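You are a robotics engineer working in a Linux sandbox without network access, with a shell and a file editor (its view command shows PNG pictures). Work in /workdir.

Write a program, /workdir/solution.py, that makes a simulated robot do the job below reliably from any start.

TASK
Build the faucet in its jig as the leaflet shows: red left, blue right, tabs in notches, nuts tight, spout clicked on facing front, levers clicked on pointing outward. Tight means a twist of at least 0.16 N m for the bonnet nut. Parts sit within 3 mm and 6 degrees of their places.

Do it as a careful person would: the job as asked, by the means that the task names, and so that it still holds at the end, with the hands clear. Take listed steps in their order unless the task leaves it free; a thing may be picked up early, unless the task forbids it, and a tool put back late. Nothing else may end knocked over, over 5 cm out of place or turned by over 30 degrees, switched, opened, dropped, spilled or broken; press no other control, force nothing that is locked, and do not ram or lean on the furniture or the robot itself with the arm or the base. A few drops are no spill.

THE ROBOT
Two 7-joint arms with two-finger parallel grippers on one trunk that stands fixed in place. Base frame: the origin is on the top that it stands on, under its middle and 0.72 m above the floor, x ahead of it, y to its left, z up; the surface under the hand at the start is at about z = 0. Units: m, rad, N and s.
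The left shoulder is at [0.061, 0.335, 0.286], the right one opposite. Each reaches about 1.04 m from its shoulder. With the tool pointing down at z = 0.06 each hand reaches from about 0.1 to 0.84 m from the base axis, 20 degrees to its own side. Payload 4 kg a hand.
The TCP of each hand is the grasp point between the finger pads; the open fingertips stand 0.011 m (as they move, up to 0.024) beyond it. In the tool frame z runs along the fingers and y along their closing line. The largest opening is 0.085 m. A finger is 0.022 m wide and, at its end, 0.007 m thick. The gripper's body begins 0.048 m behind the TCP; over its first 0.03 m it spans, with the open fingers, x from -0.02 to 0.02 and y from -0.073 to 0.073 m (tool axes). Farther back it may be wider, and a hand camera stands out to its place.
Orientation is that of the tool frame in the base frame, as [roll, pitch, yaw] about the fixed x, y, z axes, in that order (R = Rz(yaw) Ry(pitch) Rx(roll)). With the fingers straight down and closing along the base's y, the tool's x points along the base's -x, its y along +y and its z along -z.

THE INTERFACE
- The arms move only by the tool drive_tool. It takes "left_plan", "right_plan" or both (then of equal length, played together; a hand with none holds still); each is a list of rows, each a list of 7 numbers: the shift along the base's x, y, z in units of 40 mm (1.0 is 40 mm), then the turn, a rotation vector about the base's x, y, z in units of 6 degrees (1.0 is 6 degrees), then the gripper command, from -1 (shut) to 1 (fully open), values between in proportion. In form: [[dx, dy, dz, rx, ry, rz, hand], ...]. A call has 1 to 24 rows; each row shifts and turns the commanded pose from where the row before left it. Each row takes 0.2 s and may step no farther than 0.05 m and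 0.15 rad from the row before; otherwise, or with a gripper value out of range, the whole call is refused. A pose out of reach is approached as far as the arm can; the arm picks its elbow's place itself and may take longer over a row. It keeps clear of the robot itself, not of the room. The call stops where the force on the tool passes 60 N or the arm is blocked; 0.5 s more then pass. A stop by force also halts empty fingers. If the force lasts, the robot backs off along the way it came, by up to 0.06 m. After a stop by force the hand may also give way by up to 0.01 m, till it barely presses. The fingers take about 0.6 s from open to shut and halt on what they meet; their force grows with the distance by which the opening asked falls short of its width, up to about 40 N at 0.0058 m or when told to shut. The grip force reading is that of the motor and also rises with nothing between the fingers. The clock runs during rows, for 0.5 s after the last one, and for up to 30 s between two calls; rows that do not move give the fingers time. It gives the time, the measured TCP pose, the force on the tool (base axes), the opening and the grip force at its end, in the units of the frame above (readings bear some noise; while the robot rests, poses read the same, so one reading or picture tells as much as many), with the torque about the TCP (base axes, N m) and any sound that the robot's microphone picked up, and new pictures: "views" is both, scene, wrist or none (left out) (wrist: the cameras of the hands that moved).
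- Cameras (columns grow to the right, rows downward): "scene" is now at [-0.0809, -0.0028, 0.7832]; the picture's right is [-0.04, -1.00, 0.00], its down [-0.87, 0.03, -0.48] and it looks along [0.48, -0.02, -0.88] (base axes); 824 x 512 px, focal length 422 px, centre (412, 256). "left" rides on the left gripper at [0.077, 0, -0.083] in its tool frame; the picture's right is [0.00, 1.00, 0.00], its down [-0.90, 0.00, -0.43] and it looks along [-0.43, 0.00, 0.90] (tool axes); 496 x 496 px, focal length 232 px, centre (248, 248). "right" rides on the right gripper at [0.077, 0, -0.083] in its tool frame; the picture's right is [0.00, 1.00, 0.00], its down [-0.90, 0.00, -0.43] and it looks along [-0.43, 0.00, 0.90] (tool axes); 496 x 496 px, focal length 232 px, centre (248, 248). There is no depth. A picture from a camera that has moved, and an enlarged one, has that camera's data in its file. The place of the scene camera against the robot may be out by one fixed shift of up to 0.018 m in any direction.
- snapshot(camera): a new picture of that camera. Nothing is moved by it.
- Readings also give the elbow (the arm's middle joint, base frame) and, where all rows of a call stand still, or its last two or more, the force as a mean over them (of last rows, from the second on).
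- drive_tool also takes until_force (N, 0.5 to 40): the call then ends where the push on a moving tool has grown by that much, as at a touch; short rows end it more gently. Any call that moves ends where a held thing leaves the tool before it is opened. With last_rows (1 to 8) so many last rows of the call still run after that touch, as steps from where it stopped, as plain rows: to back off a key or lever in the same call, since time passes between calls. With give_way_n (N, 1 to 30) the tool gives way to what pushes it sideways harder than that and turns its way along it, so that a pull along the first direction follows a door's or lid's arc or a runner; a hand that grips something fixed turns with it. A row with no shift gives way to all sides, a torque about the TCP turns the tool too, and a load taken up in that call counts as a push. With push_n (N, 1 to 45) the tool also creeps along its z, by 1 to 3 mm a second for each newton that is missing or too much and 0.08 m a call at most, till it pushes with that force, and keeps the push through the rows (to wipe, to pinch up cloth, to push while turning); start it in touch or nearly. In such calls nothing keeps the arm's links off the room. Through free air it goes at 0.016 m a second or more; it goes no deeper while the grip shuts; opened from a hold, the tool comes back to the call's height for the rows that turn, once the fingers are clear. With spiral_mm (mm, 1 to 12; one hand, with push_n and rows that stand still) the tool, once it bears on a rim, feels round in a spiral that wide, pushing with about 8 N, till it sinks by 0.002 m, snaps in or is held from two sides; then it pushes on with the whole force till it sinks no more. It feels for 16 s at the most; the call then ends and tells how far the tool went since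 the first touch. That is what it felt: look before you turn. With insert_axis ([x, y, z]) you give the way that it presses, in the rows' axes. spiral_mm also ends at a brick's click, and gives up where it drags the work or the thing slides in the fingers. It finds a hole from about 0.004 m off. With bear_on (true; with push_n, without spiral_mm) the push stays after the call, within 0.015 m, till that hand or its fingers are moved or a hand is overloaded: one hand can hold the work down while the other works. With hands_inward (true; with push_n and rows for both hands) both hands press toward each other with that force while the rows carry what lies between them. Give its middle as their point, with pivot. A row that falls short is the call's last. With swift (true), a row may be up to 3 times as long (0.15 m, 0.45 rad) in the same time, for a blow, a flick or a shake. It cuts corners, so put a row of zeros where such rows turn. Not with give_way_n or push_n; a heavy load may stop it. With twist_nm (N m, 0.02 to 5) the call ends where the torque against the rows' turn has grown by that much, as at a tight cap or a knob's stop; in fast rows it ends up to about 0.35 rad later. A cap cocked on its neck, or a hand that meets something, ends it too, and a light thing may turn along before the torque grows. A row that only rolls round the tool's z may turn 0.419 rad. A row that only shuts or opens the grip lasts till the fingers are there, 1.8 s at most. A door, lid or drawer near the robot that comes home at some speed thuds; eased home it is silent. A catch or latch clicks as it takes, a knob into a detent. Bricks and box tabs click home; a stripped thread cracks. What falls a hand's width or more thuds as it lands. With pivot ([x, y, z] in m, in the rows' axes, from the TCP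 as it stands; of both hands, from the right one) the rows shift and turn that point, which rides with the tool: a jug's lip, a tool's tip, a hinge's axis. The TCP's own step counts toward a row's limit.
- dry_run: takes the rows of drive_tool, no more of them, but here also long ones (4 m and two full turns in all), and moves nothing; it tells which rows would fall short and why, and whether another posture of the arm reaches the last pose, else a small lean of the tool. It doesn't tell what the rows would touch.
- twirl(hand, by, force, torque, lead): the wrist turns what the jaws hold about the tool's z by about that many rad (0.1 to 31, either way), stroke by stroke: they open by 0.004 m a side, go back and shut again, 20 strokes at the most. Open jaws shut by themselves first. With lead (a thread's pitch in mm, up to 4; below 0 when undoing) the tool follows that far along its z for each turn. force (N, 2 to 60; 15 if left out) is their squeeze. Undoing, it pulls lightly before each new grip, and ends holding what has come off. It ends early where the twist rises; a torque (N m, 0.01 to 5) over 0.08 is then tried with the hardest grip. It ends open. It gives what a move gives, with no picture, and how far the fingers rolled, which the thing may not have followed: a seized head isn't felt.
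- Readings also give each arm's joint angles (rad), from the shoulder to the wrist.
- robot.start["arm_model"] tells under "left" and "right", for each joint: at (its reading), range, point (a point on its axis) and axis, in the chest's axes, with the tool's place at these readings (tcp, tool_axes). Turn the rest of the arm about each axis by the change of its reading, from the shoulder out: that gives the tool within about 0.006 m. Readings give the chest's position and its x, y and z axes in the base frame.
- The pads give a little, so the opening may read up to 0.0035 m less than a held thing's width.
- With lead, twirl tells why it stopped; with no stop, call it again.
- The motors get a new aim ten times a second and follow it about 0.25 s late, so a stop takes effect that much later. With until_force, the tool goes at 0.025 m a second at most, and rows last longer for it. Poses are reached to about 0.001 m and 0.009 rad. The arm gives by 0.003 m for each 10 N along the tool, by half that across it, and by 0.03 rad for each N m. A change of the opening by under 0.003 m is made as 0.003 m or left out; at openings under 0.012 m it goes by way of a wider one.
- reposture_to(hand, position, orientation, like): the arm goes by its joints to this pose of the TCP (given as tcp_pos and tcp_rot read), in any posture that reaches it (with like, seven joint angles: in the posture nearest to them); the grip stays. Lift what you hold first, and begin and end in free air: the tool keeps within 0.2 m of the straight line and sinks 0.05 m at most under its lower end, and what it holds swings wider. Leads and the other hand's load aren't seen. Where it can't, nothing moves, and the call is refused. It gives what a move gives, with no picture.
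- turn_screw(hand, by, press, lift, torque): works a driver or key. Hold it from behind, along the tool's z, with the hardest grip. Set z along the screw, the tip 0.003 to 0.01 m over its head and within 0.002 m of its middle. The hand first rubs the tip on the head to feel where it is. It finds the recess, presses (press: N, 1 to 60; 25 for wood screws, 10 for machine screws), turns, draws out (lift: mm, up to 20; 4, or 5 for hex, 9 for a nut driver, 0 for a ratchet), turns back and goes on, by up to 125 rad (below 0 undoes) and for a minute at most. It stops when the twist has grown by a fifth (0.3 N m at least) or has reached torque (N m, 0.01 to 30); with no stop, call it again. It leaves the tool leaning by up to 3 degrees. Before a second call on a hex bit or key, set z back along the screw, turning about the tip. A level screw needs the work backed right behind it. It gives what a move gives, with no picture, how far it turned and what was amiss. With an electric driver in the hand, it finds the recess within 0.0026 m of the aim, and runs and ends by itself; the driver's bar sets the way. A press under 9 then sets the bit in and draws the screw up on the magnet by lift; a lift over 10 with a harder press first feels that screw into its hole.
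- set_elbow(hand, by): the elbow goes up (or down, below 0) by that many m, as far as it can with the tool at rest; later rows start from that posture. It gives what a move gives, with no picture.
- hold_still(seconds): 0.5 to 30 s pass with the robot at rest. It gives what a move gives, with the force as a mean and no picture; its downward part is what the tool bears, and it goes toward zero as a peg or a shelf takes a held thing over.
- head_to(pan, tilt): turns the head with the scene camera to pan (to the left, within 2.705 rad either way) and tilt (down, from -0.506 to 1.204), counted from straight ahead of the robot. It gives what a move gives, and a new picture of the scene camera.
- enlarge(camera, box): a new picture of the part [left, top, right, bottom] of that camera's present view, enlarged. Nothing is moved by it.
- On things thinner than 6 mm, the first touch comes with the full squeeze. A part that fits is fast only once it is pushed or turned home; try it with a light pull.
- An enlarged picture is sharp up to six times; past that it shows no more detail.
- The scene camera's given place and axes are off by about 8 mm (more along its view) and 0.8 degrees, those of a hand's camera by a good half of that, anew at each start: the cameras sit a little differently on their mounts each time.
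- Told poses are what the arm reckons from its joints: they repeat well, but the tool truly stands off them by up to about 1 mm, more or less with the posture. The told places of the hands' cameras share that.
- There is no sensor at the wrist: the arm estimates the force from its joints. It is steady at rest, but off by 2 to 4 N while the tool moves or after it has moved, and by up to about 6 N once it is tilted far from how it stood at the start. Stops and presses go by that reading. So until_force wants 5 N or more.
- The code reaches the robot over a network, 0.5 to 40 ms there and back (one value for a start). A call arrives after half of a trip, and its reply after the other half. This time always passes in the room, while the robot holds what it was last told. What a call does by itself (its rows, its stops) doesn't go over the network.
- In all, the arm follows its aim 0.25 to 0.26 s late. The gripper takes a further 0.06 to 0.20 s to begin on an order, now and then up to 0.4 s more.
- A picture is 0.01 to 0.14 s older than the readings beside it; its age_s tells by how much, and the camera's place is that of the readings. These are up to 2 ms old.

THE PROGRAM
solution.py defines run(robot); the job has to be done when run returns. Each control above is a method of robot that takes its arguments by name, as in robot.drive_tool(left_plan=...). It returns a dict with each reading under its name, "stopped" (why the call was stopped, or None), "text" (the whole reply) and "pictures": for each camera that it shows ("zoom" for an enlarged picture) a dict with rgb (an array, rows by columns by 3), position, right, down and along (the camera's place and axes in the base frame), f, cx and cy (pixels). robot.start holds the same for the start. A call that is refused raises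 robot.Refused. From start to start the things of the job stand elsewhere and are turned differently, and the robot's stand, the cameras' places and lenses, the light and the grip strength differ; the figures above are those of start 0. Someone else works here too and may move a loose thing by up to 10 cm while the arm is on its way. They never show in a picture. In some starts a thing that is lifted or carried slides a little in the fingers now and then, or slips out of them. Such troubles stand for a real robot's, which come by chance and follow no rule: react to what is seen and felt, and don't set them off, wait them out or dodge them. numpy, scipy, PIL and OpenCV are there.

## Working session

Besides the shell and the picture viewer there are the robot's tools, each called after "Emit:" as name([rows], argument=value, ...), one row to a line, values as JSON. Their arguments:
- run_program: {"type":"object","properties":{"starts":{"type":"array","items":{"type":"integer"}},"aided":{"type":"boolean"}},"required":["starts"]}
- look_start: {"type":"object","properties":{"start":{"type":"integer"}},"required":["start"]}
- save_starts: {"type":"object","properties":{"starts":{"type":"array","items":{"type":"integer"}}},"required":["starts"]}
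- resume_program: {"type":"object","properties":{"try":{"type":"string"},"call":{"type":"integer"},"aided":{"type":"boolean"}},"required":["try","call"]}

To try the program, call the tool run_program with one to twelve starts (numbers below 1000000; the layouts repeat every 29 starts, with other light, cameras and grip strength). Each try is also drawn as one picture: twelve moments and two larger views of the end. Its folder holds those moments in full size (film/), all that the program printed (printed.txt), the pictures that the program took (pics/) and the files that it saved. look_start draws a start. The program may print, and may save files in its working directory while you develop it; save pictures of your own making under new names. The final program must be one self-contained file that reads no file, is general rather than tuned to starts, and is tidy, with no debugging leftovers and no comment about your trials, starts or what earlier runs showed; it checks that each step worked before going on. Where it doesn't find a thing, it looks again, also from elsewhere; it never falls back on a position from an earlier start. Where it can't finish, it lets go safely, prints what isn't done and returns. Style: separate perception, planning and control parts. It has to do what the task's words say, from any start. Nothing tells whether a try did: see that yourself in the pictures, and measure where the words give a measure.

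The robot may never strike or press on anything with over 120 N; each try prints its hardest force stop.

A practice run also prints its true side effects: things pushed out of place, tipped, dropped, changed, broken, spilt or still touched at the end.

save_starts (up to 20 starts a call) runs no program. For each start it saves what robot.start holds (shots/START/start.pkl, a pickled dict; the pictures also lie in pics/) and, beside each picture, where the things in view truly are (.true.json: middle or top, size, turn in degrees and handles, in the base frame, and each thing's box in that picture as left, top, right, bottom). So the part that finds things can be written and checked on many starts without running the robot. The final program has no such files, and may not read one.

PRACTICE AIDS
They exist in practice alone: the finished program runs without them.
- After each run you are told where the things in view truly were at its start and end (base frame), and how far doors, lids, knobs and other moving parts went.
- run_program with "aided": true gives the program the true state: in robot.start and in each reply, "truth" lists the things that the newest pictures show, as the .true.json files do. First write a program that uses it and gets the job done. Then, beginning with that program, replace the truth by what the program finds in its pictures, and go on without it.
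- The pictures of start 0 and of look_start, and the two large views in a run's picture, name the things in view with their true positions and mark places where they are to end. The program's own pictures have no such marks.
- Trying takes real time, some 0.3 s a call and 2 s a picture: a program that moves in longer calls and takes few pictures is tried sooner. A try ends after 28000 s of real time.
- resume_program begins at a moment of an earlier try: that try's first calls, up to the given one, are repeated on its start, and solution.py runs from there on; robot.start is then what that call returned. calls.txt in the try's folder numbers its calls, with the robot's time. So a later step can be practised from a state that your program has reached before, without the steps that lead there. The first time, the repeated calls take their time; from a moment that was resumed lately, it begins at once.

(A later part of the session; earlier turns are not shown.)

```bash
cd /workdir && sed -n 330,622p src/d_planning.py
```

```text
    spots = apply(world.board.pose, [(x, y, 0) for x in range(-240, 241, 30) for y in rows])
    others = [thing.points for thing in world.things(but=part) if thing is not world.leaflet]
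    others = np.concatenate(others)[:, :2]
    costs = [-min(np.linalg.norm(others - spot[:2], axis=1).min(), 90)
             + abs(np.linalg.norm(spot[:2] - reach.shoulder[:2]) - 430) / 6 for spot in spots]
    chosen = []
    for spot in spots[np.argsort(costs)]:
        if len(chosen) < count and all(np.linalg.norm(spot - other) > 80 for other in chosen):
            chosen.append(spot)
    return chosen


def letting_go(world, grasp, attitude, leeway, spots):
    """Goals from which a held part settles in an attitude, at spots given as (cost, place, spin).

    To spare the hand a steep tilt, the part may be askew by the leeway and a little off the floor.
    """
    axis = (attitude @ grasp.pose)[:3, 2]
    askew = np.clip(angle_between(axis, -UP) - 48, 0, leeway)
    pose = placed(turn(*unit(np.cross(axis, -UP)) * askew) @ attitude, 0)
    pose[:3, 3] = -np.r_[apply(pose, grasp.shape.middle)[:2], apply(pose, grasp.shape.points)[:, 2].min()]
    hand = apply(pose @ grasp.pose, hand_points(round(grasp.width + 6))[0])
    drop = np.clip(-hand[:, 2].min(), 0, leeway / 4)
    return [(cost + askew / 8 + drop / 2, shift(*place[:2], world.floor(place) + drop) @ turn(z=spin) @ pose)
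            for cost, place, spin in spots]


def plan_mounting(world, reach, part, place, allowed=lambda transfer: True):
    """Put a part on its place; if need be, one that clicks on faces aside at first."""
    spins = {0: 0, 45: 9, -45: 9, 90: 10, -90: 10} if place.finish == 'click' else {0: 0}
    goals = [(cost, pose @ turn(z=spin)) for pose in place.poses(world) for spin, cost in spins.items()]
    return plan_transfer(world, reach, part, grasps(part, part.kind.pitch), lambda grasp: goals, allowed)


def plan_onward(world, reach, part, place, grasp):
    """The mounting of a part that is already held, as it sits between the fingers now."""
    obstacles, transfers = Obstacles(world, world.things(but=part)), []
    for goal in place.poses(world):
        cost, release = access(obstacles, reach, shift(z=2) @ goal @ grasp.pose, grasp)
        transfers += [Transfer(grasp, 0, goal, release, cost)] if cost < np.inf else []
    return min(transfers, key=lambda transfer: transfer.cost, default=None)


def plan_standing(world, reach, part, allowed=lambda transfer: True):
    """Stand a part upright in a free spot."""
    places, leeway = free_spots(world, reach, part), part.kind.steadiness
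    spots = [(rank, place, spin) for rank, place in enumerate(places) for spin in around(12)]
    options = [grasp for grasp in grasps(part) if angle_between(grasp.pose[:3, 2], -UP) < 62 + leeway]
    return plan_transfer(world, reach, part, options,
                         lambda grasp: letting_go(world, grasp, np.eye(4), leeway, spots), allowed)


def plan_laying(world, reach, part, then, allowed=lambda transfer: True):
    """Lay a part down in a free spot, so that then() has a plan for it from there."""
    if 70 < lean(part.pose) < 110:
        lying = [placed(part.pose, 0)]
    else:
        lying = [pose for pose in part.kind.tumbles if 80 < lean(pose) < 100]
        lying = list({round(heading(pose[2, :3])): pose for pose in lying}.values())
    first, places, spots = part.pose, free_spots(world, reach, part, 2), [[] for _ in lying]
    for attitude, ranked in zip(lying, spots):
        for (rank, place), spin in itertools.product(enumerate(places), around(8)):
            part.pose = world.resting(part.shape, turn(z=spin) @ attitude, place)
            onward = then()
            ranked += [(rank + onward.cost, place, spin)] if onward else []
    part.pose = first

    def goals_for(grasp):
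        return [goal for attitude, ranked in zip(lying, spots)
                for goal in letting_go(world, grasp, attitude, 30, ranked)]

    return plan_transfer(world, reach, part, grasps(part), goals_for, allowed)


def plan_step(world, reach, part, place, allowed=lambda transfer: True):
    """The next move toward a part's place, and whether that move mounts it."""
    can_stand = part.kind.steadiness > 0
    direct = plan_mounting(world, reach, part, place, allowed)
    if direct and (direct.cost < 9 or not can_stand or part.staged):
        return direct, True
    standing = plan_standing(world, reach, part, allowed) if can_stand else None
    if direct and (not standing or direct.cost < standing.cost + 3):
        return direct, True
    if standing and (standing.cost < 16 or part.staged):
        return standing, False
    then = (functools.partial(plan_standing, world, reach, part) if can_stand
            else functools.partial(plan_mounting, world, reach, part, place))
    laying = plan_laying(world, reach, part, then, allowed)
    return (laying if laying and (not standing or laying.cost < standing.cost + 8) else standing), False


def plan_touch(world, reach, part):
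    """A pose in which the shut fingers bear on the top of a part's axis."""
    on_axis = part.shape.points[np.hypot(*part.shape.points[:, :2].T) < 3]
    top = apply(part.pose, on_axis[:, 2].max() * UP)
    tools = [to_pose([*top + fingertip(0) * UP, 0, 0, twist]) for twist in around(24)]
    obstacles = Obstacles(world, world.things(but=part))
    costs = [reach.strain(tool) - obstacles.hand_room(shift(z=-4) @ tool, 0)[0] for tool in tools]
    return tools[int(np.argmin(costs))]


def push_gains(world, obstacles, part, way):
    """What a part gains by each stride that it can be pushed one way: room, or at least a change."""
    crowd = np.concatenate([thing.points for thing in world.things(but=part)]) - part.points[:, 2].min() * UP
    crowd = crowd[(crowd[:, 2] > 3) & (np.linalg.norm((crowd - part.middle)[:, :2], axis=1) < 250)]
    moves, outline, rooms = np.outer(np.arange(0, 130, STRIDE), way), KDTree(part.points[:, :2]), []
    levels = world.floor(part.middle + moves, -15) + world.is_over_jig(part.middle + moves)
    gaps = [obstacles.room(part.points + move + 2 * UP)[0] for move in moves]
    for move, level, gap in zip(moves, levels, gaps):
        if level != levels[0] or gap < min(gaps[0], 0.5) - 0.7 or rooms[-3:] == [15] * 3:
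            break
        rooms.append(min(np.min(outline.query((crowd - move)[:, :2])[0] - crowd[:, 2] / 2), 15))
    return np.subtract(rooms[1:], rooms[0]) + 0.3 * np.arange(len(rooms) - 1)


def push_starts(world, part, way):
    """Costs and poses of the shut hand with its fingertips low behind a part."""
    swings = [(0, 0), *[turn(z=heading(way) + angle)[:2, 0] * tilt for tilt in (12, 24) for angle in around(8)]]
    foot = np.r_[part.middle[:2], max(part.points[:, 2].min(), world.floor(part.middle)) + 1.5]
    for swing, twist, aside in itertools.product(swings, around(12), (0, 6, -6)):
        tips = to_pose([*foot + aside * np.cross(UP, way), *swing, heading(way) + twist])
        hand = apply(tips, hand_points(0)[0] - fingertip(0) * UP)
        move = (foot[2] - hand[:, 2].min()) * UP
        while part.distance(hand + move, 3.0).min() < 2:
            move -= 3 * way
        if move[:2].any():
            cost = np.hypot(*swing) / 8 + abs(wrap(twist, 90)) / 8 + abs(aside) / 2
            yield cost, shift(*move) @ tips @ shift(z=-fingertip(0))


def plan_push(world, reach, part):
    """A pose of the shut hand, and a stroke from there that pushes a part to where it has more room."""
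    obstacles, best, chosen = Obstacles(world, world.things(but=part)), -5, None

    def is_free(tool):
        return reach.strain(tool) < 6 and all(
            min(obstacles.hand_room(tool @ shift(z=-back), 0)) > 0.8 for back in (0, 20, BACK_OFF))

    ways = [turn(z=angle)[:3, 0] for angle in heading(world.board.pose[:3, 0]) + around(24)]
    ways = [(way, push_gains(world, obstacles, part, way)) for way in ways]
    for way, gains in sorted(ways, key=lambda item: -max(item[1], default=-np.inf)):
        for cost, tool in push_starts(world, part, way) if np.any(gains > best) else ():
            for stride, gain in enumerate(gains if gains.max() - cost > best and is_free(tool) else ()):
                stroke = way * (STRIDE * (stride + 1) + 3)
                if not is_free(shift(*stroke) @ tool):
                    break
                if gain - cost > best:
                    best, chosen = gain - cost, (tool, stroke)
    return chosen


def plan_sweep(world, reach, now, round_):
    """Tool poses, aims and radii for pictures of the board and round it; each round stands elsewhere."""
    board, stops = world.board.pose, []
    forward, sideways, radius = ((0, 0, 225), (-110, 25, 260), (60, -25, 260))[round_ % 3]
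    for x, aim in ((-230, -255), (-140, -195), (-45, -70), (45, 70), (140, 195), (230, 255)):
        tool = board @ shift(x + sideways, forward - 55, 310) @ turn(z=90) @ DOWN
        while reach.strain(tool) > 4 and tool[2, 3] > 150:
            tool[:3, 3] += 8 * unit(np.r_[reach.shoulder[0] + 300, reach.shoulder[1] / 2, 100] - tool[:3, 3])
        stops.append((tool, apply(board, [aim, forward - 75, 0]), radius))
    return sorted(stops, key=lambda stop: stop[1][0], reverse=bool(now[0, 3] > board[0, 3]))


def plan_calibration(world):
    """Tool poses, aims and radii for pictures of the body from all sides."""
    body = world.body.pose
    return [(body @ shift(z=height) @ turn(z=twist) @ DOWN, apply(body, 85 * UP), 80)
            for twist, height in ((90, 260), (170, 200), (260, 200), (10, 200))]


def plan_views(world, reach, mount, thing, now, radius):
    """Tool poses from which the hand's camera sees a thing from different sides."""
    target, others = thing.middle, world.things(but=thing)
    obstacles = Obstacles(world, [*others, thing])
    facing = apply(thing.pose, thing.shape.points[::max(len(thing.shape.points) // 40, 1)])
    height = max(facing[:, 2].max() + 75, 185)
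    tools = np.array([placed(turn(z=twist) @ DOWN, [*target[:2], height] + move)
                      for twist in around(12) for move in grid(240, 48, (0, 60, 120))])
    cameras = tools @ mount
    rays = target - cameras[:, :3, 3]
    local = np.einsum('nij,ni->nj', cameras[:, :3, :3], rays)
    usable = (np.abs(local[:, :2]) + 0.8 * radius < 1.05 * local[:, 2:]).all(1)
    tools, cameras, rays = tools[usable], cameras[usable], rays[usable]
    fixed = (np.linalg.norm(rays, axis=1) / 120 + np.abs(angle_between(rays, -UP) - 20) / 15
             + 2 * ramp(tools[:, 0, 3], 200, 50))
    chosen, taken = [], []
    for _ in range(2):
        costs = (fixed + np.linalg.norm(tools[:, :3, 3] - now[:3, 3], axis=1) / 400
                 + angle_between(tools[:, :3, 0], now[:3, 0]) / 120)
        for ray in taken:
            costs = costs + 6 * ramp(angle_between(rays, ray), 36, 8)
        best = np.inf, None
        for index in np.argsort(costs):
            if costs[index] > best[0] - 0.3:
                break
            cost = costs[index] + reach.strain(tools[index])
            if cost < best[0] and min(obstacles.hand_room(tools[index], 85)) >= Obstacles.AMPLE:
                hidden = np.any([other.hides(facing, cameras[index, :3, 3])
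                                 for other in [*others, Thing(gripper_shape(85), tools[index])]], axis=0)
                best = min(best, (cost + 6 * hidden.mean(), index))
        if best[1] is not None:
            now = tools[best[1]]
            chosen.append(now)
            taken.append(rays[best[1]])
    return chosen


def between(first, second, step, angle):
    """States evenly spaced from one to the other, the first left out."""
    change = second - first
    count = max(np.linalg.norm(change[:3]) / step, np.linalg.norm(change[3:]) / angle, 1)
    return np.linspace(first, second, int(np.ceil(count)) + 1)[1:]


def scattered_states(reach, *ends):
    """States within reach, strewn round the ends of a route and over the room before the shoulder."""
    random, states = np.random.default_rng(0), []
    for end in ends:
        spreads = np.repeat([0.4, 1.0], 30)[:, None] * [80, 80, 40, 0, 0, 30]
        untilts = random.uniform(0, 1, (60, 1)) * end * [0, 0, 0, 1, 1, 0]
        states += list(end + [0, 0, 30, 0, 0, 0] + random.normal(0, spreads) - untilts)
    for x, y, z, roll in random.uniform([0, 0, 150, -150], [450, 260, 320, 150], (60, 4)):
        state = np.array([x, reach.side * y, z, 0, 0, 0])
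        states.append(state + np.r_[np.zeros(5), roll - reach.roll(state)])
    return [state for state in states if reach.strain(to_pose(state)) < np.inf]


def shortest_way(states, is_free):
    """Corners from the first state to the second by way of the others. Legs are tested as they come up."""
    lengths = np.linalg.norm(np.array(states)[:, None] - states, axis=2) + 20
    tested = set()
    while True:
        following, way = dijkstra(lengths, indices=1, return_predecessors=True)[1], [0]
        if following[0] < 0:
            return None
        while way[-1] != 1:
            way.append(following[way[-1]])
        for first, second in itertools.pairwise(way):
            if (first, second) not in tested and not is_free([states[first], states[second]]):
                lengths[first, second] = lengths[second, first] = np.inf
                break
            tested.add((first, second))
        else:
            return [states[index] for index in way]


def plan_route(world, reach, start, goal, opening, part=None, in_hand=None, reserve=0):
    """Corners of a free way from one state to another: up, across and down, or else by a detour.

    On the way the wrist keeps so many degrees in reserve.
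    """
    obstacles = Obstacles(world, world.things(but=part))

    def clearance(state):
        tool = to_pose(state)
        load = obstacles.room(apply(tool @ in_hand, part.shape.points)) if part else ()
        return min(*obstacles.hand_room(tool, opening), *load)

    def raised(state, height):
        state = np.r_[state[:2], max(state[2], height), state[3:]]
        while np.linalg.norm(reach.arm_line(to_pose(state))) > reach.upper + reach.lower - 4:
            state[:2] -= 4 * unit(reach.arm_line(to_pose(state))[:2])
        return state

    def is_free(corners, wanted):
        for first, second in itertools.pairwise(corners):
            for state in between(first, second, 12, 7):
                least = min(wanted, *(gap - 1 + np.linalg.norm((state - end) * [1, 1, 0.1, 1, 1, 1]) / 12
                                      for gap, end in ends))
                if (clearance(state) < least or abs(reach.roll(state)) > most_roll
                        or reach.bend(to_pose(state)) > most_bend
                        or np.linalg.norm(reach.arm_line(to_pose(state))) < reach.NEAREST - 3):
                    return False
        return True

    def ways(wanted):
        heights = max(start[2], goal[2], 130) + np.arange(0, 240, 30)
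        for height in heights:
            yield [start, raised(start, height), raised(goal, height), goal]
        stations = [raised(end, end[2] + lift) for end in (start, goal) for lift in (30, 70, 120)]
        stations += [state for state in scattered_states(reach, start, goal) if clearance(state) >= wanted]
        yield shortest_way([start, goal, *stations], lambda leg: is_free(leg, wanted))

    ends = [(clearance(state), state) for state in (start, goal)]
    most_roll = max(reach.MOST_ROLL - reserve, *(abs(reach.roll(state)) + 1 for state in (start, goal)))
    most_bend = max(reach.MOST_BEND - reserve, *(reach.bend(to_pose(state)) for state in (start, goal))) + 2
    if np.linalg.norm(goal - start) < 25 and is_free([start, goal], 4):
        return [goal]
    for wanted in (7.5, 3):
        for corners in ways(wanted):
            if corners and is_free(corners, wanted):
                return [to for from_, to in itertools.pairwise(corners) if np.linalg.norm(to - from_) > 0.5]
    return None
```

```bash
cd /workdir && cat src/b_shapes.py
```

```text
# ======================================================================================
# The kit and the robot's hand. A part's frame has z up its axis and its origin at its foot.
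# ======================================================================================

MAT_TOP = 12.0
BOARD_HALF, JIG_HALF = np.array([320.0, 135.0]), np.array([95.0, 35.0])
JIG = shift(0, -70)                      # the body's frame in the board's; the front is toward -y
HOLDERS = dict(rod=[shift(-220, 45, MAT_TOP)], spout=[shift(-40, 50, MAT_TOP)],
               ring=[shift(-210, y, 20) for y in (-90, -25)],
               lever=[shift(x, -85, MAT_TOP) @ turn(z=90) for x in (225, 285)])
SEAT_X, GUIDE_Y, DECK_TOP = 51.0, 23.0, 64.0
LEVER_ARM = shift(0, 0, 15.6) @ turn(y=85.5)


def cartridge_shape(colour):
    """The tabs point along x."""
    return Shape(
        lathe([(0, 0), (7.4, 0), (9, 1.6), (9, 13.3, DARK), (9, 14.4, colour), (9, 26.1), (4.35, 26.1, BRASS),
               (4.35, 58), (3.4, 60), (0, 60)], colour, step=1.0),
        box((-11.8, 11.8), (-1.8, 1.8), (21.1, 26.09), colour, step=0.7))


def ring_shape():
    return Shape(lathe([(5.2, 0), (11.65, 0), (11.65, 3.9), (5.2, 3.9)], WHITE, step=1.0))


def nut_shape():
    """Two of the flats face along x."""
    cup = [(0, 13.8), (5.6, 13.8, BRASS), (10.5, 13.3), (11.8, 12.6), (12.6, 11.3), (12.7, 0)]
    return Shape(lathe([*cup, (14.6, 0), (15.5, 1.1), (15.5, 15), (14.2, 16), (5.55, 16, DARK), (0, 16)],
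                       sides=6, bore=14, step=1.2))


def bell_shape():
    return Shape(lathe([(0, 40), (18, 36), (21.5, 0), (23.6, 0), (23.6, 3.3), (21.8, 6.3), (21.1, 29),
                        (19.5, 36.7), (15, 43), (10.7, 46), (6.2, 46, DARK), (0, 46)], STEEL))


def collar_shape():
    return Shape(lathe([(0, 0), (9.1, 0, STEEL), (17.1, 0), (17, 9), (14.3, 13.8), (13.5, 22),
                        (9.1, 22, PLAIN), (9.1, 0.3, DARK), (0, 0.3)], DARK, step=1.2))


def rod_shape():
    return Shape(lathe([(0, 0), (2.2, 0), (2.2, 58.2), (6.8, 63), (6.8, 74), (4.5, 78), (0, 78)],
                       STEEL, step=1.2))


def spout_shape():
    """The arch leads toward x."""
    bend, rise, tube = 45, 82, 10.4
    circle = [(bend + tube * np.cos(a), tube * np.sin(a)) for a in np.arange(28) * np.pi / 14]
    riser = [(tube, rise), (tube - 1.5, rise + 6), (0, rise + 6)]
    return Shape(
        lathe(circle, STEEL, shift(bend, 0, rise) @ turn(x=90), half=True, step=3),
        lathe([(0, 20), (8.6, 20), (8.6, 0), (12, 0), (12, 22), (tube, 23), *riser], STEEL, step=2),
        lathe([(0, 60), (11.7, 60), (11.7, 73), (tube, 74), *riser], STEEL, shift(2 * bend), step=2))


def lever_shape(colour):
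    """The arm points along x."""
    return Shape(
        lathe([(0, 12), (4.5, 12), (4.5, 0), (10, 0), (11.4, 1.5), (11.4, 19.4), (9.5, 22.2),
               (7.85, 22.3, colour), (7.8, 22.7), (0, 22.7)], STEEL, step=1.2),
        lathe([(0, 8), (3.8, 8), (3.8, 12), (5.7, 57.1), (4, 59.8), (0, 59.8)], STEEL, LEVER_ARM, step=1.2))


def body_shape():
    """Its frame lies on the table under the spigot."""
    seat = [(9.9, 63), (12.4, 63), (12.4, 90), (9.9, 90)]
    return Shape(
        lathe([(0, 48), (27, 48), (28, 49.5), (28, 61), (27, 63.2), (25, DECK_TOP), (0, DECK_TOP)], STEEL,
              stretch=SEAT_X, step=2.5),
        lathe(seat, BRASS, shift(-SEAT_X)), lathe(seat, BRASS, shift(SEAT_X)),
        lathe([(4.7, 63), (8.4, 63), (8.4, 102), (7, 104), (4.7, 104)], BRASS, step=1.2),
        lathe([(3.4, 63), (5, 63), (5, 88), (3.7, 88, DARK), (3.4, 85)], STEEL, shift(0, GUIDE_Y), step=1.2))


def board_shape():
    """Its frame lies on the table under its middle."""
    half = BOARD_HALF[1]
    return Shape(lathe([(0, 0), (half, 0), (half, MAT_TOP), (half - 8, MAT_TOP, MAT), (0, MAT_TOP)], WOOD,
                       sides=4, stretch=BOARD_HALF[0] - half, step=6))


def fixtures_shape():
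    """The jig, holders and rests on the board."""
    pieces = [box(*np.outer(JIG_HALF, [-1, 1]), (11, 48), WOOD, JIG, step=4),
              lathe([(3, -1), (8, -1), (8, 22), (3, 22)], WOOD, HOLDERS['rod'][0], step=2),
              post(7.8, -1, 17, WOOD, HOLDERS['spout'][0], step=2),
              post(11.5, -1, 59.5, WOOD, HOLDERS['spout'][0] @ shift(90), step=2)]
    for at in HOLDERS['ring']:
        pieces += [lathe([(0, -9), (7.5, -9), (7.5, 0), (4, 0), (4, 6.5), (0, 6.5)], WOOD, at),
                   lathe([(9.7, -9), (13.5, -9), (13.5, 1), (9.7, 1)], WOOD, at @ shift(60), step=2)]
    for at in HOLDERS['lever']:
        pieces += [post(3.7, -1, 10, WOOD, at), box((46, 58), (-8, 8), (-1, 12), WOOD, at, step=2)]
    return Shape(*pieces)


def leaflet_shape():
    """The room behind the board in which the leaflet leans."""
    return Shape(box((-340, 340), (0, 40), (-10, 340), at=shift(0, 146) @ turn(x=-35.7), step=40))


def trunk_shape():
    """Drawn tight, since the robot keeps clear of itself on its own."""
    return Shape(lathe([(0, 0), (55, 0), (46, 20), (46, 55), (0, 55)], step=10),
                 box((-50, 98), (-22, 22), (74, 113), step=15),
                 box((-120, 42), (-20.5, 20.5), (50, 800), step=40),
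                 *[post(50, 0, 330, at=shift(60, y), step=30) for y in (-330, 330)])


def fingertip(opening):
    """How far the fingertips stand beyond the TCP."""
    return 24 - 57 * (1 - np.sqrt(1 - (opening / 114 - 0.103) ** 2))


def link(start, end, half_width):
    """A bar of the gripper between two points (y, z) of the tool frame."""
    y, z = np.subtract(end, start)
    frame = shift(0, *start) @ turn(x=np.degrees(np.arctan2(-y, z)))
    return box((-half_width, half_width), (-6, 6), (-3, np.hypot(y, z) + 3), at=frame, step=6)


@functools.cache
def palm_pieces():
    return (box((-20, 20), (-25, 25), (-100, -48), step=7), box((-20, 20), (-72, 72), (-92, -68), step=9),
            post(38, -140, -98, step=12), post(48, -370, -140, step=20),
            box((-52, -30), (-15, 15), (-120, -83), step=8), box((65, 99), (-15, 15), (-115, -83), step=8),
            box((35, 80), (-50, 50), (-175, -133), step=12))


@functools.cache
def gripper_shape(opening):
    """The hand with its camera and wrist, in the tool frame."""
    y, tip = opening / 2, fingertip(opening)
    finger = [box((-11, 11), (y, y + 7), (tip - 37.5, tip), step=3),
              box((-8, 8), (y + 7, y + 14), (tip - 40, tip - 6.5), step=4),
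              link((y + 10, tip - 42), (y + 27, tip - 46), 15),
              link((y + 27, tip - 46), (64, -76), 15),
              link((y + 8, tip - 45), (13, -80), 20)]
    return Shape(*finger, *[(solid, turn(z=180) @ frame) for solid, frame in finger], *palm_pieces())


def around(count, span=360):
    return np.arange(count) * span / count


def attitudes(*families):
    """Rotations from (tilt, headings of the tilt, spins about the part's own axis)."""
    return [turn(z=lean) @ turn(y=tilt) @ turn(z=spin)
            for tilt, leans, spins in families for lean in leans for spin in spins]


@dataclass
class Waist:
    """A length of an axis of a part by which the fingers can take it."""
    low: float
    high: float
    width: float
    tip: float                   # where on the axis the fingertips should end
    spins: dict = None           # the turns of the hand about the axis that suit, with their costs; else any
    crosswise: np.ndarray = None  # its frame, where that is not the part's own
    mounts: bool = True          # whether the part can be put on its place by it


@dataclass(eq=False)
class Kind:
    """What is known of a kind of part before it is seen."""
    name: str
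    shape: Shape
    colour: int                  # the material that gives it away
    waists: list
    rests: list                  # the attitudes that it commonly rests in
    tumbles: list                # further attitudes that it may have after a fall
    spins: tuple = (0,)          # turns about its axis in which it looks different
    pitch: float = 20            # how far the hand may lean from its axis in mounting it
    steadiness: float = 24       # how far askew it may be let go and still settle upright; 0: it can't stand
    reversible: bool = False     # whether it is the same upside down

    @property
    def holders(self):
        return HOLDERS.get(self.name.split()[-1], [])


def make_kinds():
    upright, inverted = (0, [0], [0]), (180, [0], [0])
    flats = Waist(1, 15, 31, 4, dict.fromkeys(around(6) + 30, 0))
    corners = Waist(1, 15, 35.2, 4, dict.fromkeys(around(6), 3), mounts=False)
    riser = [Waist(40, 82, 20.8, 68, {0: 0, 180: 1.5}), Waist(36, 72, 20.8, 44, dict.fromkeys(around(24), 3))]
    arch = [Waist(-9, 9, 21.2, -9, dict.fromkeys(around(24), 3), mounts=False,
                  crosswise=shift(45, 0, 82) @ turn(y=angle) @ shift(-44.6)) for angle in (20, 55, 90, 125, 160)]
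    shaft = [Waist(low, low + 20, 4.4, low, crosswise=np.eye(4), mounts=False) for low in (18, 36)]
    stem, barrel = Waist(28, 58, 8.8, 28.5), Waist(2, 19, 18, -2, crosswise=np.eye(4), mounts=False)
    hub = Waist(2, 20, 22.8, 5, {180: 0, 0: 1, 160: 1.5, -160: 1.5, 20: 2, -20: 2})
    arm = [Waist(low, low + 22, width, low, crosswise=LEVER_ARM, mounts=False)
           for low, width in ((14, 9.4), (26, 10.6), (37, 11.4))]
    kinds = [
        Kind('ring', ring_shape(), WHITE, [Waist(0, 4, 23.2, -2.5)],
             attitudes(upright),
             attitudes(*[(tilt, around(12), [0]) for tilt in (25, 50, 70)], (90, around(15, 180), [0])),
             pitch=10, steadiness=55, reversible=True),
        Kind('nut', nut_shape(), BRASS, [flats, corners],
             attitudes((0, [0], around(5, 60))),
             attitudes((22, around(8), around(3, 60)), (90, around(18), [0]), (180, [0], around(5, 60))),
             (0, 30), pitch=0),
        Kind('bell', bell_shape(), STEEL, [Waist(7, 29, 44.2, 13)],
             attitudes(upright, (12, around(6), [0]), (22, around(12), [0])),
             attitudes((40, around(12), [0]), (94, around(24), [0]), inverted)),
        Kind('collar', collar_shape(), STEEL, [Waist(0, 9, 34, 2.5)],
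             attitudes(upright, (17, around(6), [0]), (32, around(12), [0])),
             attitudes((90, around(24), [0]), (105, around(24), [0]), inverted)),
        Kind('rod', rod_shape(), STEEL, [Waist(63, 74, 13.6, 60), *shaft],
             attitudes(upright), attitudes((86, around(48), [0])), pitch=60, steadiness=0),
        Kind('spout', spout_shape(), STEEL, riser + arch,
             attitudes((0, [0], around(48))), attitudes((90, around(48), [90, -90]), (39, around(48), [0])),
             around(16), pitch=60, steadiness=0)]
    for name, colour in (('red', RED), ('blue', BLUE)):
        kinds += [
            Kind(name + ' cartridge', cartridge_shape(colour), colour, [stem, barrel],
                 attitudes((0, [0], around(12, 180)), (90, around(30), [55, 90, 125])),
                 attitudes((15, around(8), around(4, 180)), (75, around(24), [90]), (105, around(24), [90])),
                 around(3, 180), pitch=10, steadiness=4),
            Kind(name + ' lever', lever_shape(colour), colour, [hub, *arm],
                 attitudes(*[(tilt, around(36), [0]) for tilt in (0, 15, 28)]),
                 attitudes((48, around(36), [75, -75]), (90, around(36), [85, -85]), (180, around(36), [0])),
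                 around(16))]
    return {kind.name: kind for kind in kinds}


class Part(Thing):
    def __init__(self, kind, pose):
        super().__init__(kind.shape, pose)
        self.kind = kind
        self.fast = False            # it has been pressed in, clicked on or screwed tight
        self.staged = False          # it has been put down for a better grip
        self.misses = 0              # how often in a row the fingers have failed to take it


class World:
    """Where the things stand, as last seen."""

    def __init__(self):
        self.board, self.fixtures, self.leaflet, self.body, self.trunk = (
            Thing(shape(), np.eye(4))
            for shape in (board_shape, fixtures_shape, leaflet_shape, body_shape, trunk_shape))
        self.loose, self.mounted = [], []
        self.phantoms = []           # parts that seemed to show from afar, but not from close by
        self.put_board(np.eye(4))

    def put_board(self, pose, with_body=True):
        self.board.pose = self.fixtures.pose = self.leaflet.pose = pose
        if with_body:
            self.body.pose = pose @ JIG

    def put_body(self, pose):
        change = pose @ inverse(self.body.pose)
        for thing in [self.body, *self.mounted]:
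            thing.pose = change @ thing.pose

    def things(self, but=None):
        """All that stands on the table or the board."""
        things = [self.fixtures, self.body, self.leaflet, self.trunk, *self.mounted, *self.loose]
        return [thing for thing in things if thing is not but]

    def is_on_post(self, pose):
        """Whether a part in this pose would be on a seat, the spigot or the rod's guide."""
        foot = apply(inverse(self.body.pose), pose[:3, 3])
        posts = np.array([(-SEAT_X, 0), (SEAT_X, 0), (0, 0), (0, GUIDE_Y)])
        sideways = np.linalg.norm(posts - foot[:2], axis=1).min()
        return lean(pose) < 15 and foot[2] > DECK_TOP - 5 and sideways < 6

    def is_over_jig(self, points):
        return (np.abs(apply(inverse(self.body.pose), points)[..., :2]) < JIG_HALF).all(-1)

    def floor(self, points, margin=1.0):
        """The height of the table or the board under these points."""
        local = apply(inverse(self.board.pose), points)
        return MAT_TOP * (np.abs(local[..., :2]) < BOARD_HALF + margin).all(-1)

    def sinking(self, thing, margin=1.0):
        """How far a thing reaches down into the floor."""
        points = thing.points
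        return np.max(self.floor(points, margin) - points[:, 2])

    def resting(self, shape, attitude, place):
        """The pose of a shape in that attitude with its middle over a place, and standing on the floor."""
        pose = placed(attitude, np.r_[place[:2], 0] - attitude[:3, :3] @ shape.middle)
        return shift(z=self.sinking(Thing(shape, pose))) @ pose
```

```bash
cd /workdir && sed -n 1,330p src/c_perception.py
```

```text
# ======================================================================================
# Perception: the shapes are searched for in pictures, then fitted to the edges there.
# ======================================================================================

LEAST_QUALITY = 0.28     # a fit that scores less is not taken for the part


class Lens:
    """What is learnt about a camera: how it sits on its mount, and its colour cast."""

    def __init__(self):
        self.offset = np.eye(4)
        self.gains = np.ones(3, np.float32)


class View:
    """A picture with its camera's data. `hand` is the gripper that may hide things in it."""

    def __init__(self, picture, lens, hand=None):
        self.rgb, self.lens, self.hand = picture['rgb'], lens, hand
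        self.told = shift(*np.multiply(picture['position'], 1000))
        self.told[:3, :3] = np.transpose([picture['right'], picture['down'], picture['along']])
        self.focal = picture['f']
        self.centre = np.array([picture['cx'], picture['cy']]) - 0.5

    @property
    def pose(self):
        return self.told @ self.lens.offset

    @property
    def eye(self):
        return self.pose[:3, 3]

    def project(self, points):
        local = apply(inverse(self.pose), points)
        return self.focal * local[..., :2] / np.maximum(local[..., 2:], 1) + self.centre

    def covers(self, points, margin=2):
        pixels = self.project(points)
        return ((pixels > margin) & (pixels < np.array(self.rgb.shape[1::-1]) - 1 - margin)).all(-1)

    def on_level(self, pixels, height):
        """Where the rays through these pixels reach that height."""
        flat = (np.asarray(pixels) - self.centre) / self.focal
        rays = flat @ self.pose[:3, :2].T + self.pose[:3, 2]
        return self.eye + rays * (height - self.eye[2]) / np.minimum(rays[..., 2:], -1e-3)

    def pixel_size(self, point):
        return apply(inverse(self.pose), point)[2] / self.focal

    def reduced(self, factor):
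        """This view with coarser pixels."""
        if factor <= 1:
            return self
        view = View.__new__(View)
        view.lens, view.hand, view.told = self.lens, self.hand, self.told
        view.rgb = cv2.resize(self.rgb, None, fx=1 / factor, fy=1 / factor, interpolation=cv2.INTER_AREA)
        view.focal, view.centre = self.focal / factor, (self.centre + 0.5) / factor - 0.5
        return view

    def gradients(self):
        """Products xx, xy and yy of the relative colour gradient."""
        image = cv2.GaussianBlur(np.log(self.rgb.astype(np.float32) + 25), (0, 0), 0.8)
        gx, gy = (cv2.Scharr(image, -1, *order, scale=1 / 32) for order in ((1, 0), (0, 1)))
        return np.dstack([(gx * gx).mean(2), (gx * gy).mean(2), (gy * gy).mean(2)])

    def materials(self):
        """For each material, how well each pixel fits it."""
        image = cv2.GaussianBlur(self.rgb.astype(np.float32), (0, 0), 0.6) * self.lens.gains + 6
        red, green, blue = np.moveaxis(image, 2, 0)
        warmth = (red - blue) / (red + blue)
        level = cv2.resize(image.max(2), (16, 16), interpolation=cv2.INTER_AREA)
        level = image.max(2) / np.percentile(level, 25)
        maps = np.zeros((9,) + red.shape, np.float32)
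        maps[RED] = ramp(red / green, 1.7, 2.1) * ramp(green / blue, 1.9, 1.6)
        maps[BLUE] = ramp(warmth, -0.1, -0.22)
        maps[BRASS] = ramp(green / blue, 1.6, 2.05) * ramp(red / green, 2.6, 2.0)
        maps[WHITE] = ramp(level, 1.15, 1.6) * ramp(image.min(2), 135, 180) * ramp(warmth, 0.15, 0.1)
        maps[DARK] = ramp(level, 0.8, 0.5)
        maps[STEEL] = np.maximum(ramp(warmth, 0.03, 0.08), maps[WHITE]) * ramp(warmth, 0.26, 0.20)
        maps[MAT] = ramp(np.abs(warmth), 0.16, 0.08) * ramp(image.max(2), 200, 160)
        maps[WOOD] = ramp(warmth, 0.1, 0.2)
        return maps


def sample(image, pixels):
    pixels = np.asarray(pixels, np.float32)
    if not pixels.size:
        return np.zeros(pixels.shape[:-1] + image.shape[2:], image.dtype)
    return cv2.remap(image, pixels[..., 0], pixels[..., 1], cv2.INTER_LINEAR)


def edge_strength(gradients, nx, ny):
    """The gradient across an edge with this normal, less that along it."""
    xx, xy, yy = np.moveaxis(gradients, -1, 0)
    across = xx * nx * nx + 2 * xy * nx * ny + yy * ny * ny
    return np.sqrt(np.maximum(across - 2 * (xx + yy - across), 0))


def saturate(strength, half):
    return strength ** 2 / (strength ** 2 + half ** 2)


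def pick_evenly(weights, count):
    """Indices drawn evenly by weight, and the weight that each stands for."""
    total = np.cumsum(weights)
    if not len(total) or total[-1] <= 0:
        return np.zeros(0, int), np.zeros(0)
    marks = (np.arange(count) + (np.arange(count) * 0.618) % 1) * total[-1] / count
    index, times = np.unique(np.searchsorted(total, marks, side='right'), return_counts=True)
    return index, times * total[-1] / count


def in_sight(points, view, blockers):
    seen = view.covers(points)
    for thing in [*blockers, *([view.hand] if view.hand else [])]:
        seen[seen] = ~thing.hides(points[seen], view.eye)
    return seen


class Outline:
    """The edges of a thing that a view should show: points of its frame, normals and weights."""

    def __init__(self, thing, view, blockers=(), count=300):
        edges = thing.shape.edges
        eye = apply(inverse(thing.pose), view.eye)
        rays = unit(edges[:, :3] - eye)
        first, second = dot(edges[:, 6:9], rays) < 0, dot(edges[:, 10:13], rays) < 0
        rim = first != second
        keep = rim | (first & thing.shape.creases)
        edges, rays, rim = edges[keep], rays[keep], rim[keep]
        normals = np.cross(edges[:, 3:6], rays)
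        lengths = np.linalg.norm(normals, axis=1)
        smooth = ~thing.shape.creases[keep]
        normals[smooth] = edges[smooth, 6:9] + edges[smooth, 10:13]
        facing = np.maximum(dot(edges[:, 6:9], unit(UP @ thing.pose[:3, :3] - rays)),
                            dot(edges[:, 10:13], unit(UP @ thing.pose[:3, :3] - rays)))
        steel = (edges[:, 9] == STEEL) & (edges[:, 13] == STEEL)
        clarity = np.where(steel & (facing < 0.7), 0.4, 1.0)
        clarity[~rim & (dot(edges[:, 6:9], edges[:, 10:13]) > 0.6) & (edges[:, 9] == edges[:, 13])] *= 0.5
        clarity[~rim & (edges[:, 9] == WHITE)] *= 0.3
        index, weights = pick_evenly(lengths * clarity, count)
        points = apply(thing.pose, edges[index, :3])
        seen = ~thing.hides(points, view.eye)
        self.whole = weights[seen].sum()
        seen[seen] = in_sight(points[seen], view, blockers)
        index = index[seen]
        self.points, self.weights, self.normals = edges[index, :3], weights[seen], unit(normals[index])

    def in_picture(self, pose, view):
        """Pixels of the points, and the edges' normals there."""
        pixels = view.project(apply(pose, self.points))
        rays = unit(self.points - apply(inverse(pose), view.eye))
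        along = view.project(apply(pose, self.points + 0.1 * np.cross(self.normals, rays))) - pixels
        return pixels, unit(along[:, ::-1] * [1, -1])


def edge_offsets(view, pixels, normals, reach):
    """For each point: how far along its normal a picture edge lies, and how sure that is."""
    steps = np.arange(-np.ceil(2.5 * reach) - 1, np.ceil(2.5 * reach) + 2)
    profile = edge_strength(sample(view.gradients, pixels[:, None] + steps[:, None] * normals[:, None]),
                            normals[:, :1], normals[:, 1:])
    before, peak, after = profile[:, :-2], profile[:, 1:-1], profile[:, 2:]
    offsets = steps[1:-1] + 0.5 * (after - before) / np.maximum(2 * peak - before - after, 1e-6)
    votes = ((peak > before) & (peak >= after)) * saturate(peak, 0.025)
    votes = votes * np.exp(-0.5 * np.minimum(np.abs(offsets) / reach, 10) ** 2)
    total = votes.sum(1)
    return (votes * offsets).sum(1) / (total + 1e-9), total / (total + 0.15), votes.max(1)


def fit(thing, views, spread, blockers=(), start=2.0, axes=np.eye(4), lens=None, landmark=False):
    """Move a thing till its outline lies on the edges in the views; tell what share was met.

    spread gives the prior's widths for three shifts and three turns along the given axes, and
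    start how far off the outline may be. With a lens, its offset on the mount is fitted too.
    The size is left a little free, so that a blurred edge is not taken for a change of depth.
    Two views may each slip a little, as the arm is not just where it says; a landmark sets them right.
    """
    pivot = placed(axes, thing.middle)
    local, first_offset = inverse(pivot) @ thing.pose, lens.offset if lens else None
    pair = [(view, view.centre, view.pixel_size(thing.middle)) for view in views if len(views) == 2]
    widths = np.r_[spread, 0.15, [5, 5, 5, 0.7, 0.7, 0.7] if lens else [0.5, 0.5] * len(pair)]
    change = np.zeros(len(widths))

    def put(values):
        size = np.diag([1 + values[6] / thing.shape.radius] * 3 + [1])
        thing.pose = pivot @ shift(*values[:3]) @ turn(*values[3:6]) @ size @ local
        if lens:
            lens.offset = first_offset @ shift(*values[7:10]) @ turn(*values[10:])
        for (view, centre, pixel), slip in zip(pair, values[7:].reshape(-1, 2)):
            view.centre = centre + slip / pixel

    for reach in np.geomspace(start, 0.3, 4):
        drawn = [(view, Outline(thing, view, blockers)) for view in views]
        outlines = [(view, outline) for view, outline in drawn if len(outline.points) > 5]
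        for _ in range(4 if outlines else 0):
            seen = [outline.in_picture(thing.pose, view) for view, outline in outlines]
            offsets, weights, slopes = [], [], []
            for (view, outline), (pixels, normals) in zip(outlines, seen):
                width = max(reach / view.pixel_size(thing.middle), 1.0)
                offset, sure, _ = edge_offsets(view, pixels, normals, width)
                offsets.append(offset)
                weights.append(sure * outline.weights / 4 / width ** 2)
            for probe in np.eye(len(widths)) * 0.05:
                put(change + probe)
                slopes.append(np.concatenate([
                    dot(view.project(apply(thing.pose, outline.points)) - pixels, normals) / 0.05
                    for (view, outline), (pixels, normals) in zip(outlines, seen)]))
            offsets, weights, slopes = np.concatenate(offsets), np.concatenate(weights), np.array(slopes)
            change = change + np.linalg.solve(slopes * weights @ slopes.T + np.diag(widths ** -2.0),
                                              slopes @ (weights * offsets) - change / widths ** 2)
            put(change)
    share = support(thing, drawn, 0 if lens else 0.4)
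    change[6:7 if lens or landmark else None] = 0
    put(change)
    return share


def support(thing, outlines, least_shown=0.4):
    """The share of a thing's outline that lies on picture edges; less, if little of it is in sight.

    The direction in which the share is least counts, so that a long straight edge fools nothing.
    """
    met, total, angles = 0.0, 1e-6, np.radians(around(12, 180))
    for view, outline in outlines:
        pixels, normals = outline.in_picture(thing.pose, view)
        votes = edge_offsets(view, pixels, normals, max(0.4 / view.pixel_size(thing.middle), 1.0))[2]
        facing = outline.weights[:, None] * (normals @ [np.cos(angles), np.sin(angles)]) ** 2
        met += outline.weights.sum() * np.min(votes @ facing / (facing.sum(0) + 1e-3))
        total += outline.weights.sum()
    return met / max(total, least_shown * sum(outline.whole for _, outline in outlines))


class Skin:
    """The faces of a thing that a view should show, with their materials."""

    def __init__(self, thing, view, blockers=(), count=40):
        faces = thing.shape.faces
        rays = unit(faces[:, :3] - apply(inverse(thing.pose), view.eye))
        areas, normals = -dot(faces[:, 3:6], rays), unit(faces[:, 3:6])
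        mirrored = (rays - 2 * dot(rays, normals)[:, None] * normals) @ thing.pose[2, :3]
        areas = np.maximum(areas, 0) * ((faces[:, 6] != STEEL) | (mirrored > 0.3))
        drawn = [pick_evenly(areas * (faces[:, 6] == material), count) for material in range(RED, WOOD + 1)]
        index, weights = (np.concatenate(column) for column in zip(*drawn))
        seen = in_sight(apply(thing.pose, faces[index, :3]), view, [thing, *blockers])
        self.points, self.weights = faces[index[seen], :3], weights[seen]
        self.materials = faces[index[seen], 6].astype(int)


class Evidence:
    """A view at a coarser scale, as maps of materials and of weighted edges in eight directions."""
    PAD = 60

    def __init__(self, view, point, pixel, weights=np.ones((1, 1))):
        self.view = view.reduced(pixel / view.pixel_size(point))
        edges = [saturate(edge_strength(self.view.gradients, np.cos(a), np.sin(a)), 0.035)
                 for a in np.radians(around(8, 180), dtype=np.float32)]
        weights = cv2.resize(np.float32(weights), edges[0].shape[::-1], interpolation=cv2.INTER_AREA)
        edges = [weights * cv2.GaussianBlur(edge, (0, 0), 0.9) for edge in edges]
        self.maps = np.pad(np.r_[self.view.materials(), edges], ((0, 0), (self.PAD,) * 2, (self.PAD,) * 2))

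    def read(self, channels, pixels, moves):
        """Map values at the pixels (rows) for each move of all of them (columns)."""
        _, height, width = self.maps.shape
        moves = np.round(np.clip(moves, -self.PAD, self.PAD)).astype(int) @ [1, width]
        cells = np.round(pixels + self.PAD).astype(int) @ [1, width] + channels * height * width
        return self.maps.take(cells[:, None] + moves, mode='clip')


def likeness(thing, evidence, moves, blockers=()):
    """How well edges and materials match for each move of a thing, each from 0 to 1."""
    edge_sum, edge_weight = np.zeros(len(moves)), 1e-6
    skin_sum, skin_weight = np.zeros((WOOD + 1, len(moves))), np.zeros(WOOD + 1)
    for item in evidence:
        view = item.view
        steps = view.project(thing.middle + moves) - view.project(thing.middle)
        outline, skin = Outline(thing, view, blockers, 110), Skin(thing, view, blockers, 30)
        pixels, normals = outline.in_picture(thing.pose, view)
        channels = WOOD + 1 + np.round(heading(normals) / 22.5).astype(int) % 8
        edge_sum += outline.weights.astype(np.float32) @ item.read(channels, pixels, steps)
        edge_weight += outline.weights.sum()
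        shares = (skin.materials == np.arange(WOOD + 1)[:, None]) * skin.weights
        skin_sum += shares.astype(np.float32) @ item.read(
            skin.materials, view.project(apply(thing.pose, skin.points)), steps)
        skin_weight += shares.sum(1)
    say = np.minimum(skin_weight / (40 * len(evidence)), 1)
    say[[DARK, STEEL]] *= 0.5
    matches = 0.1 + 0.9 * skin_sum / (skin_weight[:, None] + 1e-6)
    return edge_sum / edge_weight, np.exp((say @ np.log(matches) + 0.1 * np.log(0.5)) / (say.sum() + 0.1))


def search(shape, poses, evidence, moves, blockers=(), least_rise=lambda thing: -np.inf):
    """Try each pose with each move; give the poses' best places as things, best first."""
    found = []
    for pose in poses:
        edges, skin = likeness(Thing(shape, pose), evidence, moves, blockers)
        scores = edges * skin * (moves[:, 2] > least_rise(Thing(shape, pose)))
        found.append((scores.max(), Thing(shape, shift(*moves[scores.argmax()]) @ pose)))
    return [thing for _, thing in sorted(found, key=lambda item: -item[0])]


def grid(radius, step, heights=(0,)):
    """Moves that fill a disc, at each of some heights."""
    line = np.arange(-(radius // step), radius // step + 1) * step
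    moves = np.array(list(itertools.product(line, line, heights)), float)
    return moves[np.hypot(moves[:, 0], moves[:, 1]) <= radius]


def overlap(first, second, depth=1.8):
    """Whether two things would stand in each other by more than that depth."""
    apart = np.linalg.norm(first.middle - second.middle)
    if apart > first.shape.radius + second.shape.radius:
        return False
    if apart + abs(first.shape.radius - second.shape.radius) < 4:
        return True
    return sum(np.sum(a.distance(b.points, 0.0) < -depth) for a, b in ((first, second), (second, first))) > 14


def quality(thing, views, blockers=()):
    """How well a thing shows in the views just where it is said to be, from 0 to 1."""
    evidence = [Evidence(view, thing.middle, 0.5) for view in views]
    skin = likeness(thing, evidence, np.zeros((1, 3)), blockers)[1][0]
    return np.sqrt(skin) * support(thing, [(view, Outline(thing, view, blockers)) for view in views])


def could_lie(world, thing, others, leeway):
    """Whether a thing would rest on something and stand in nothing, give or take."""
```

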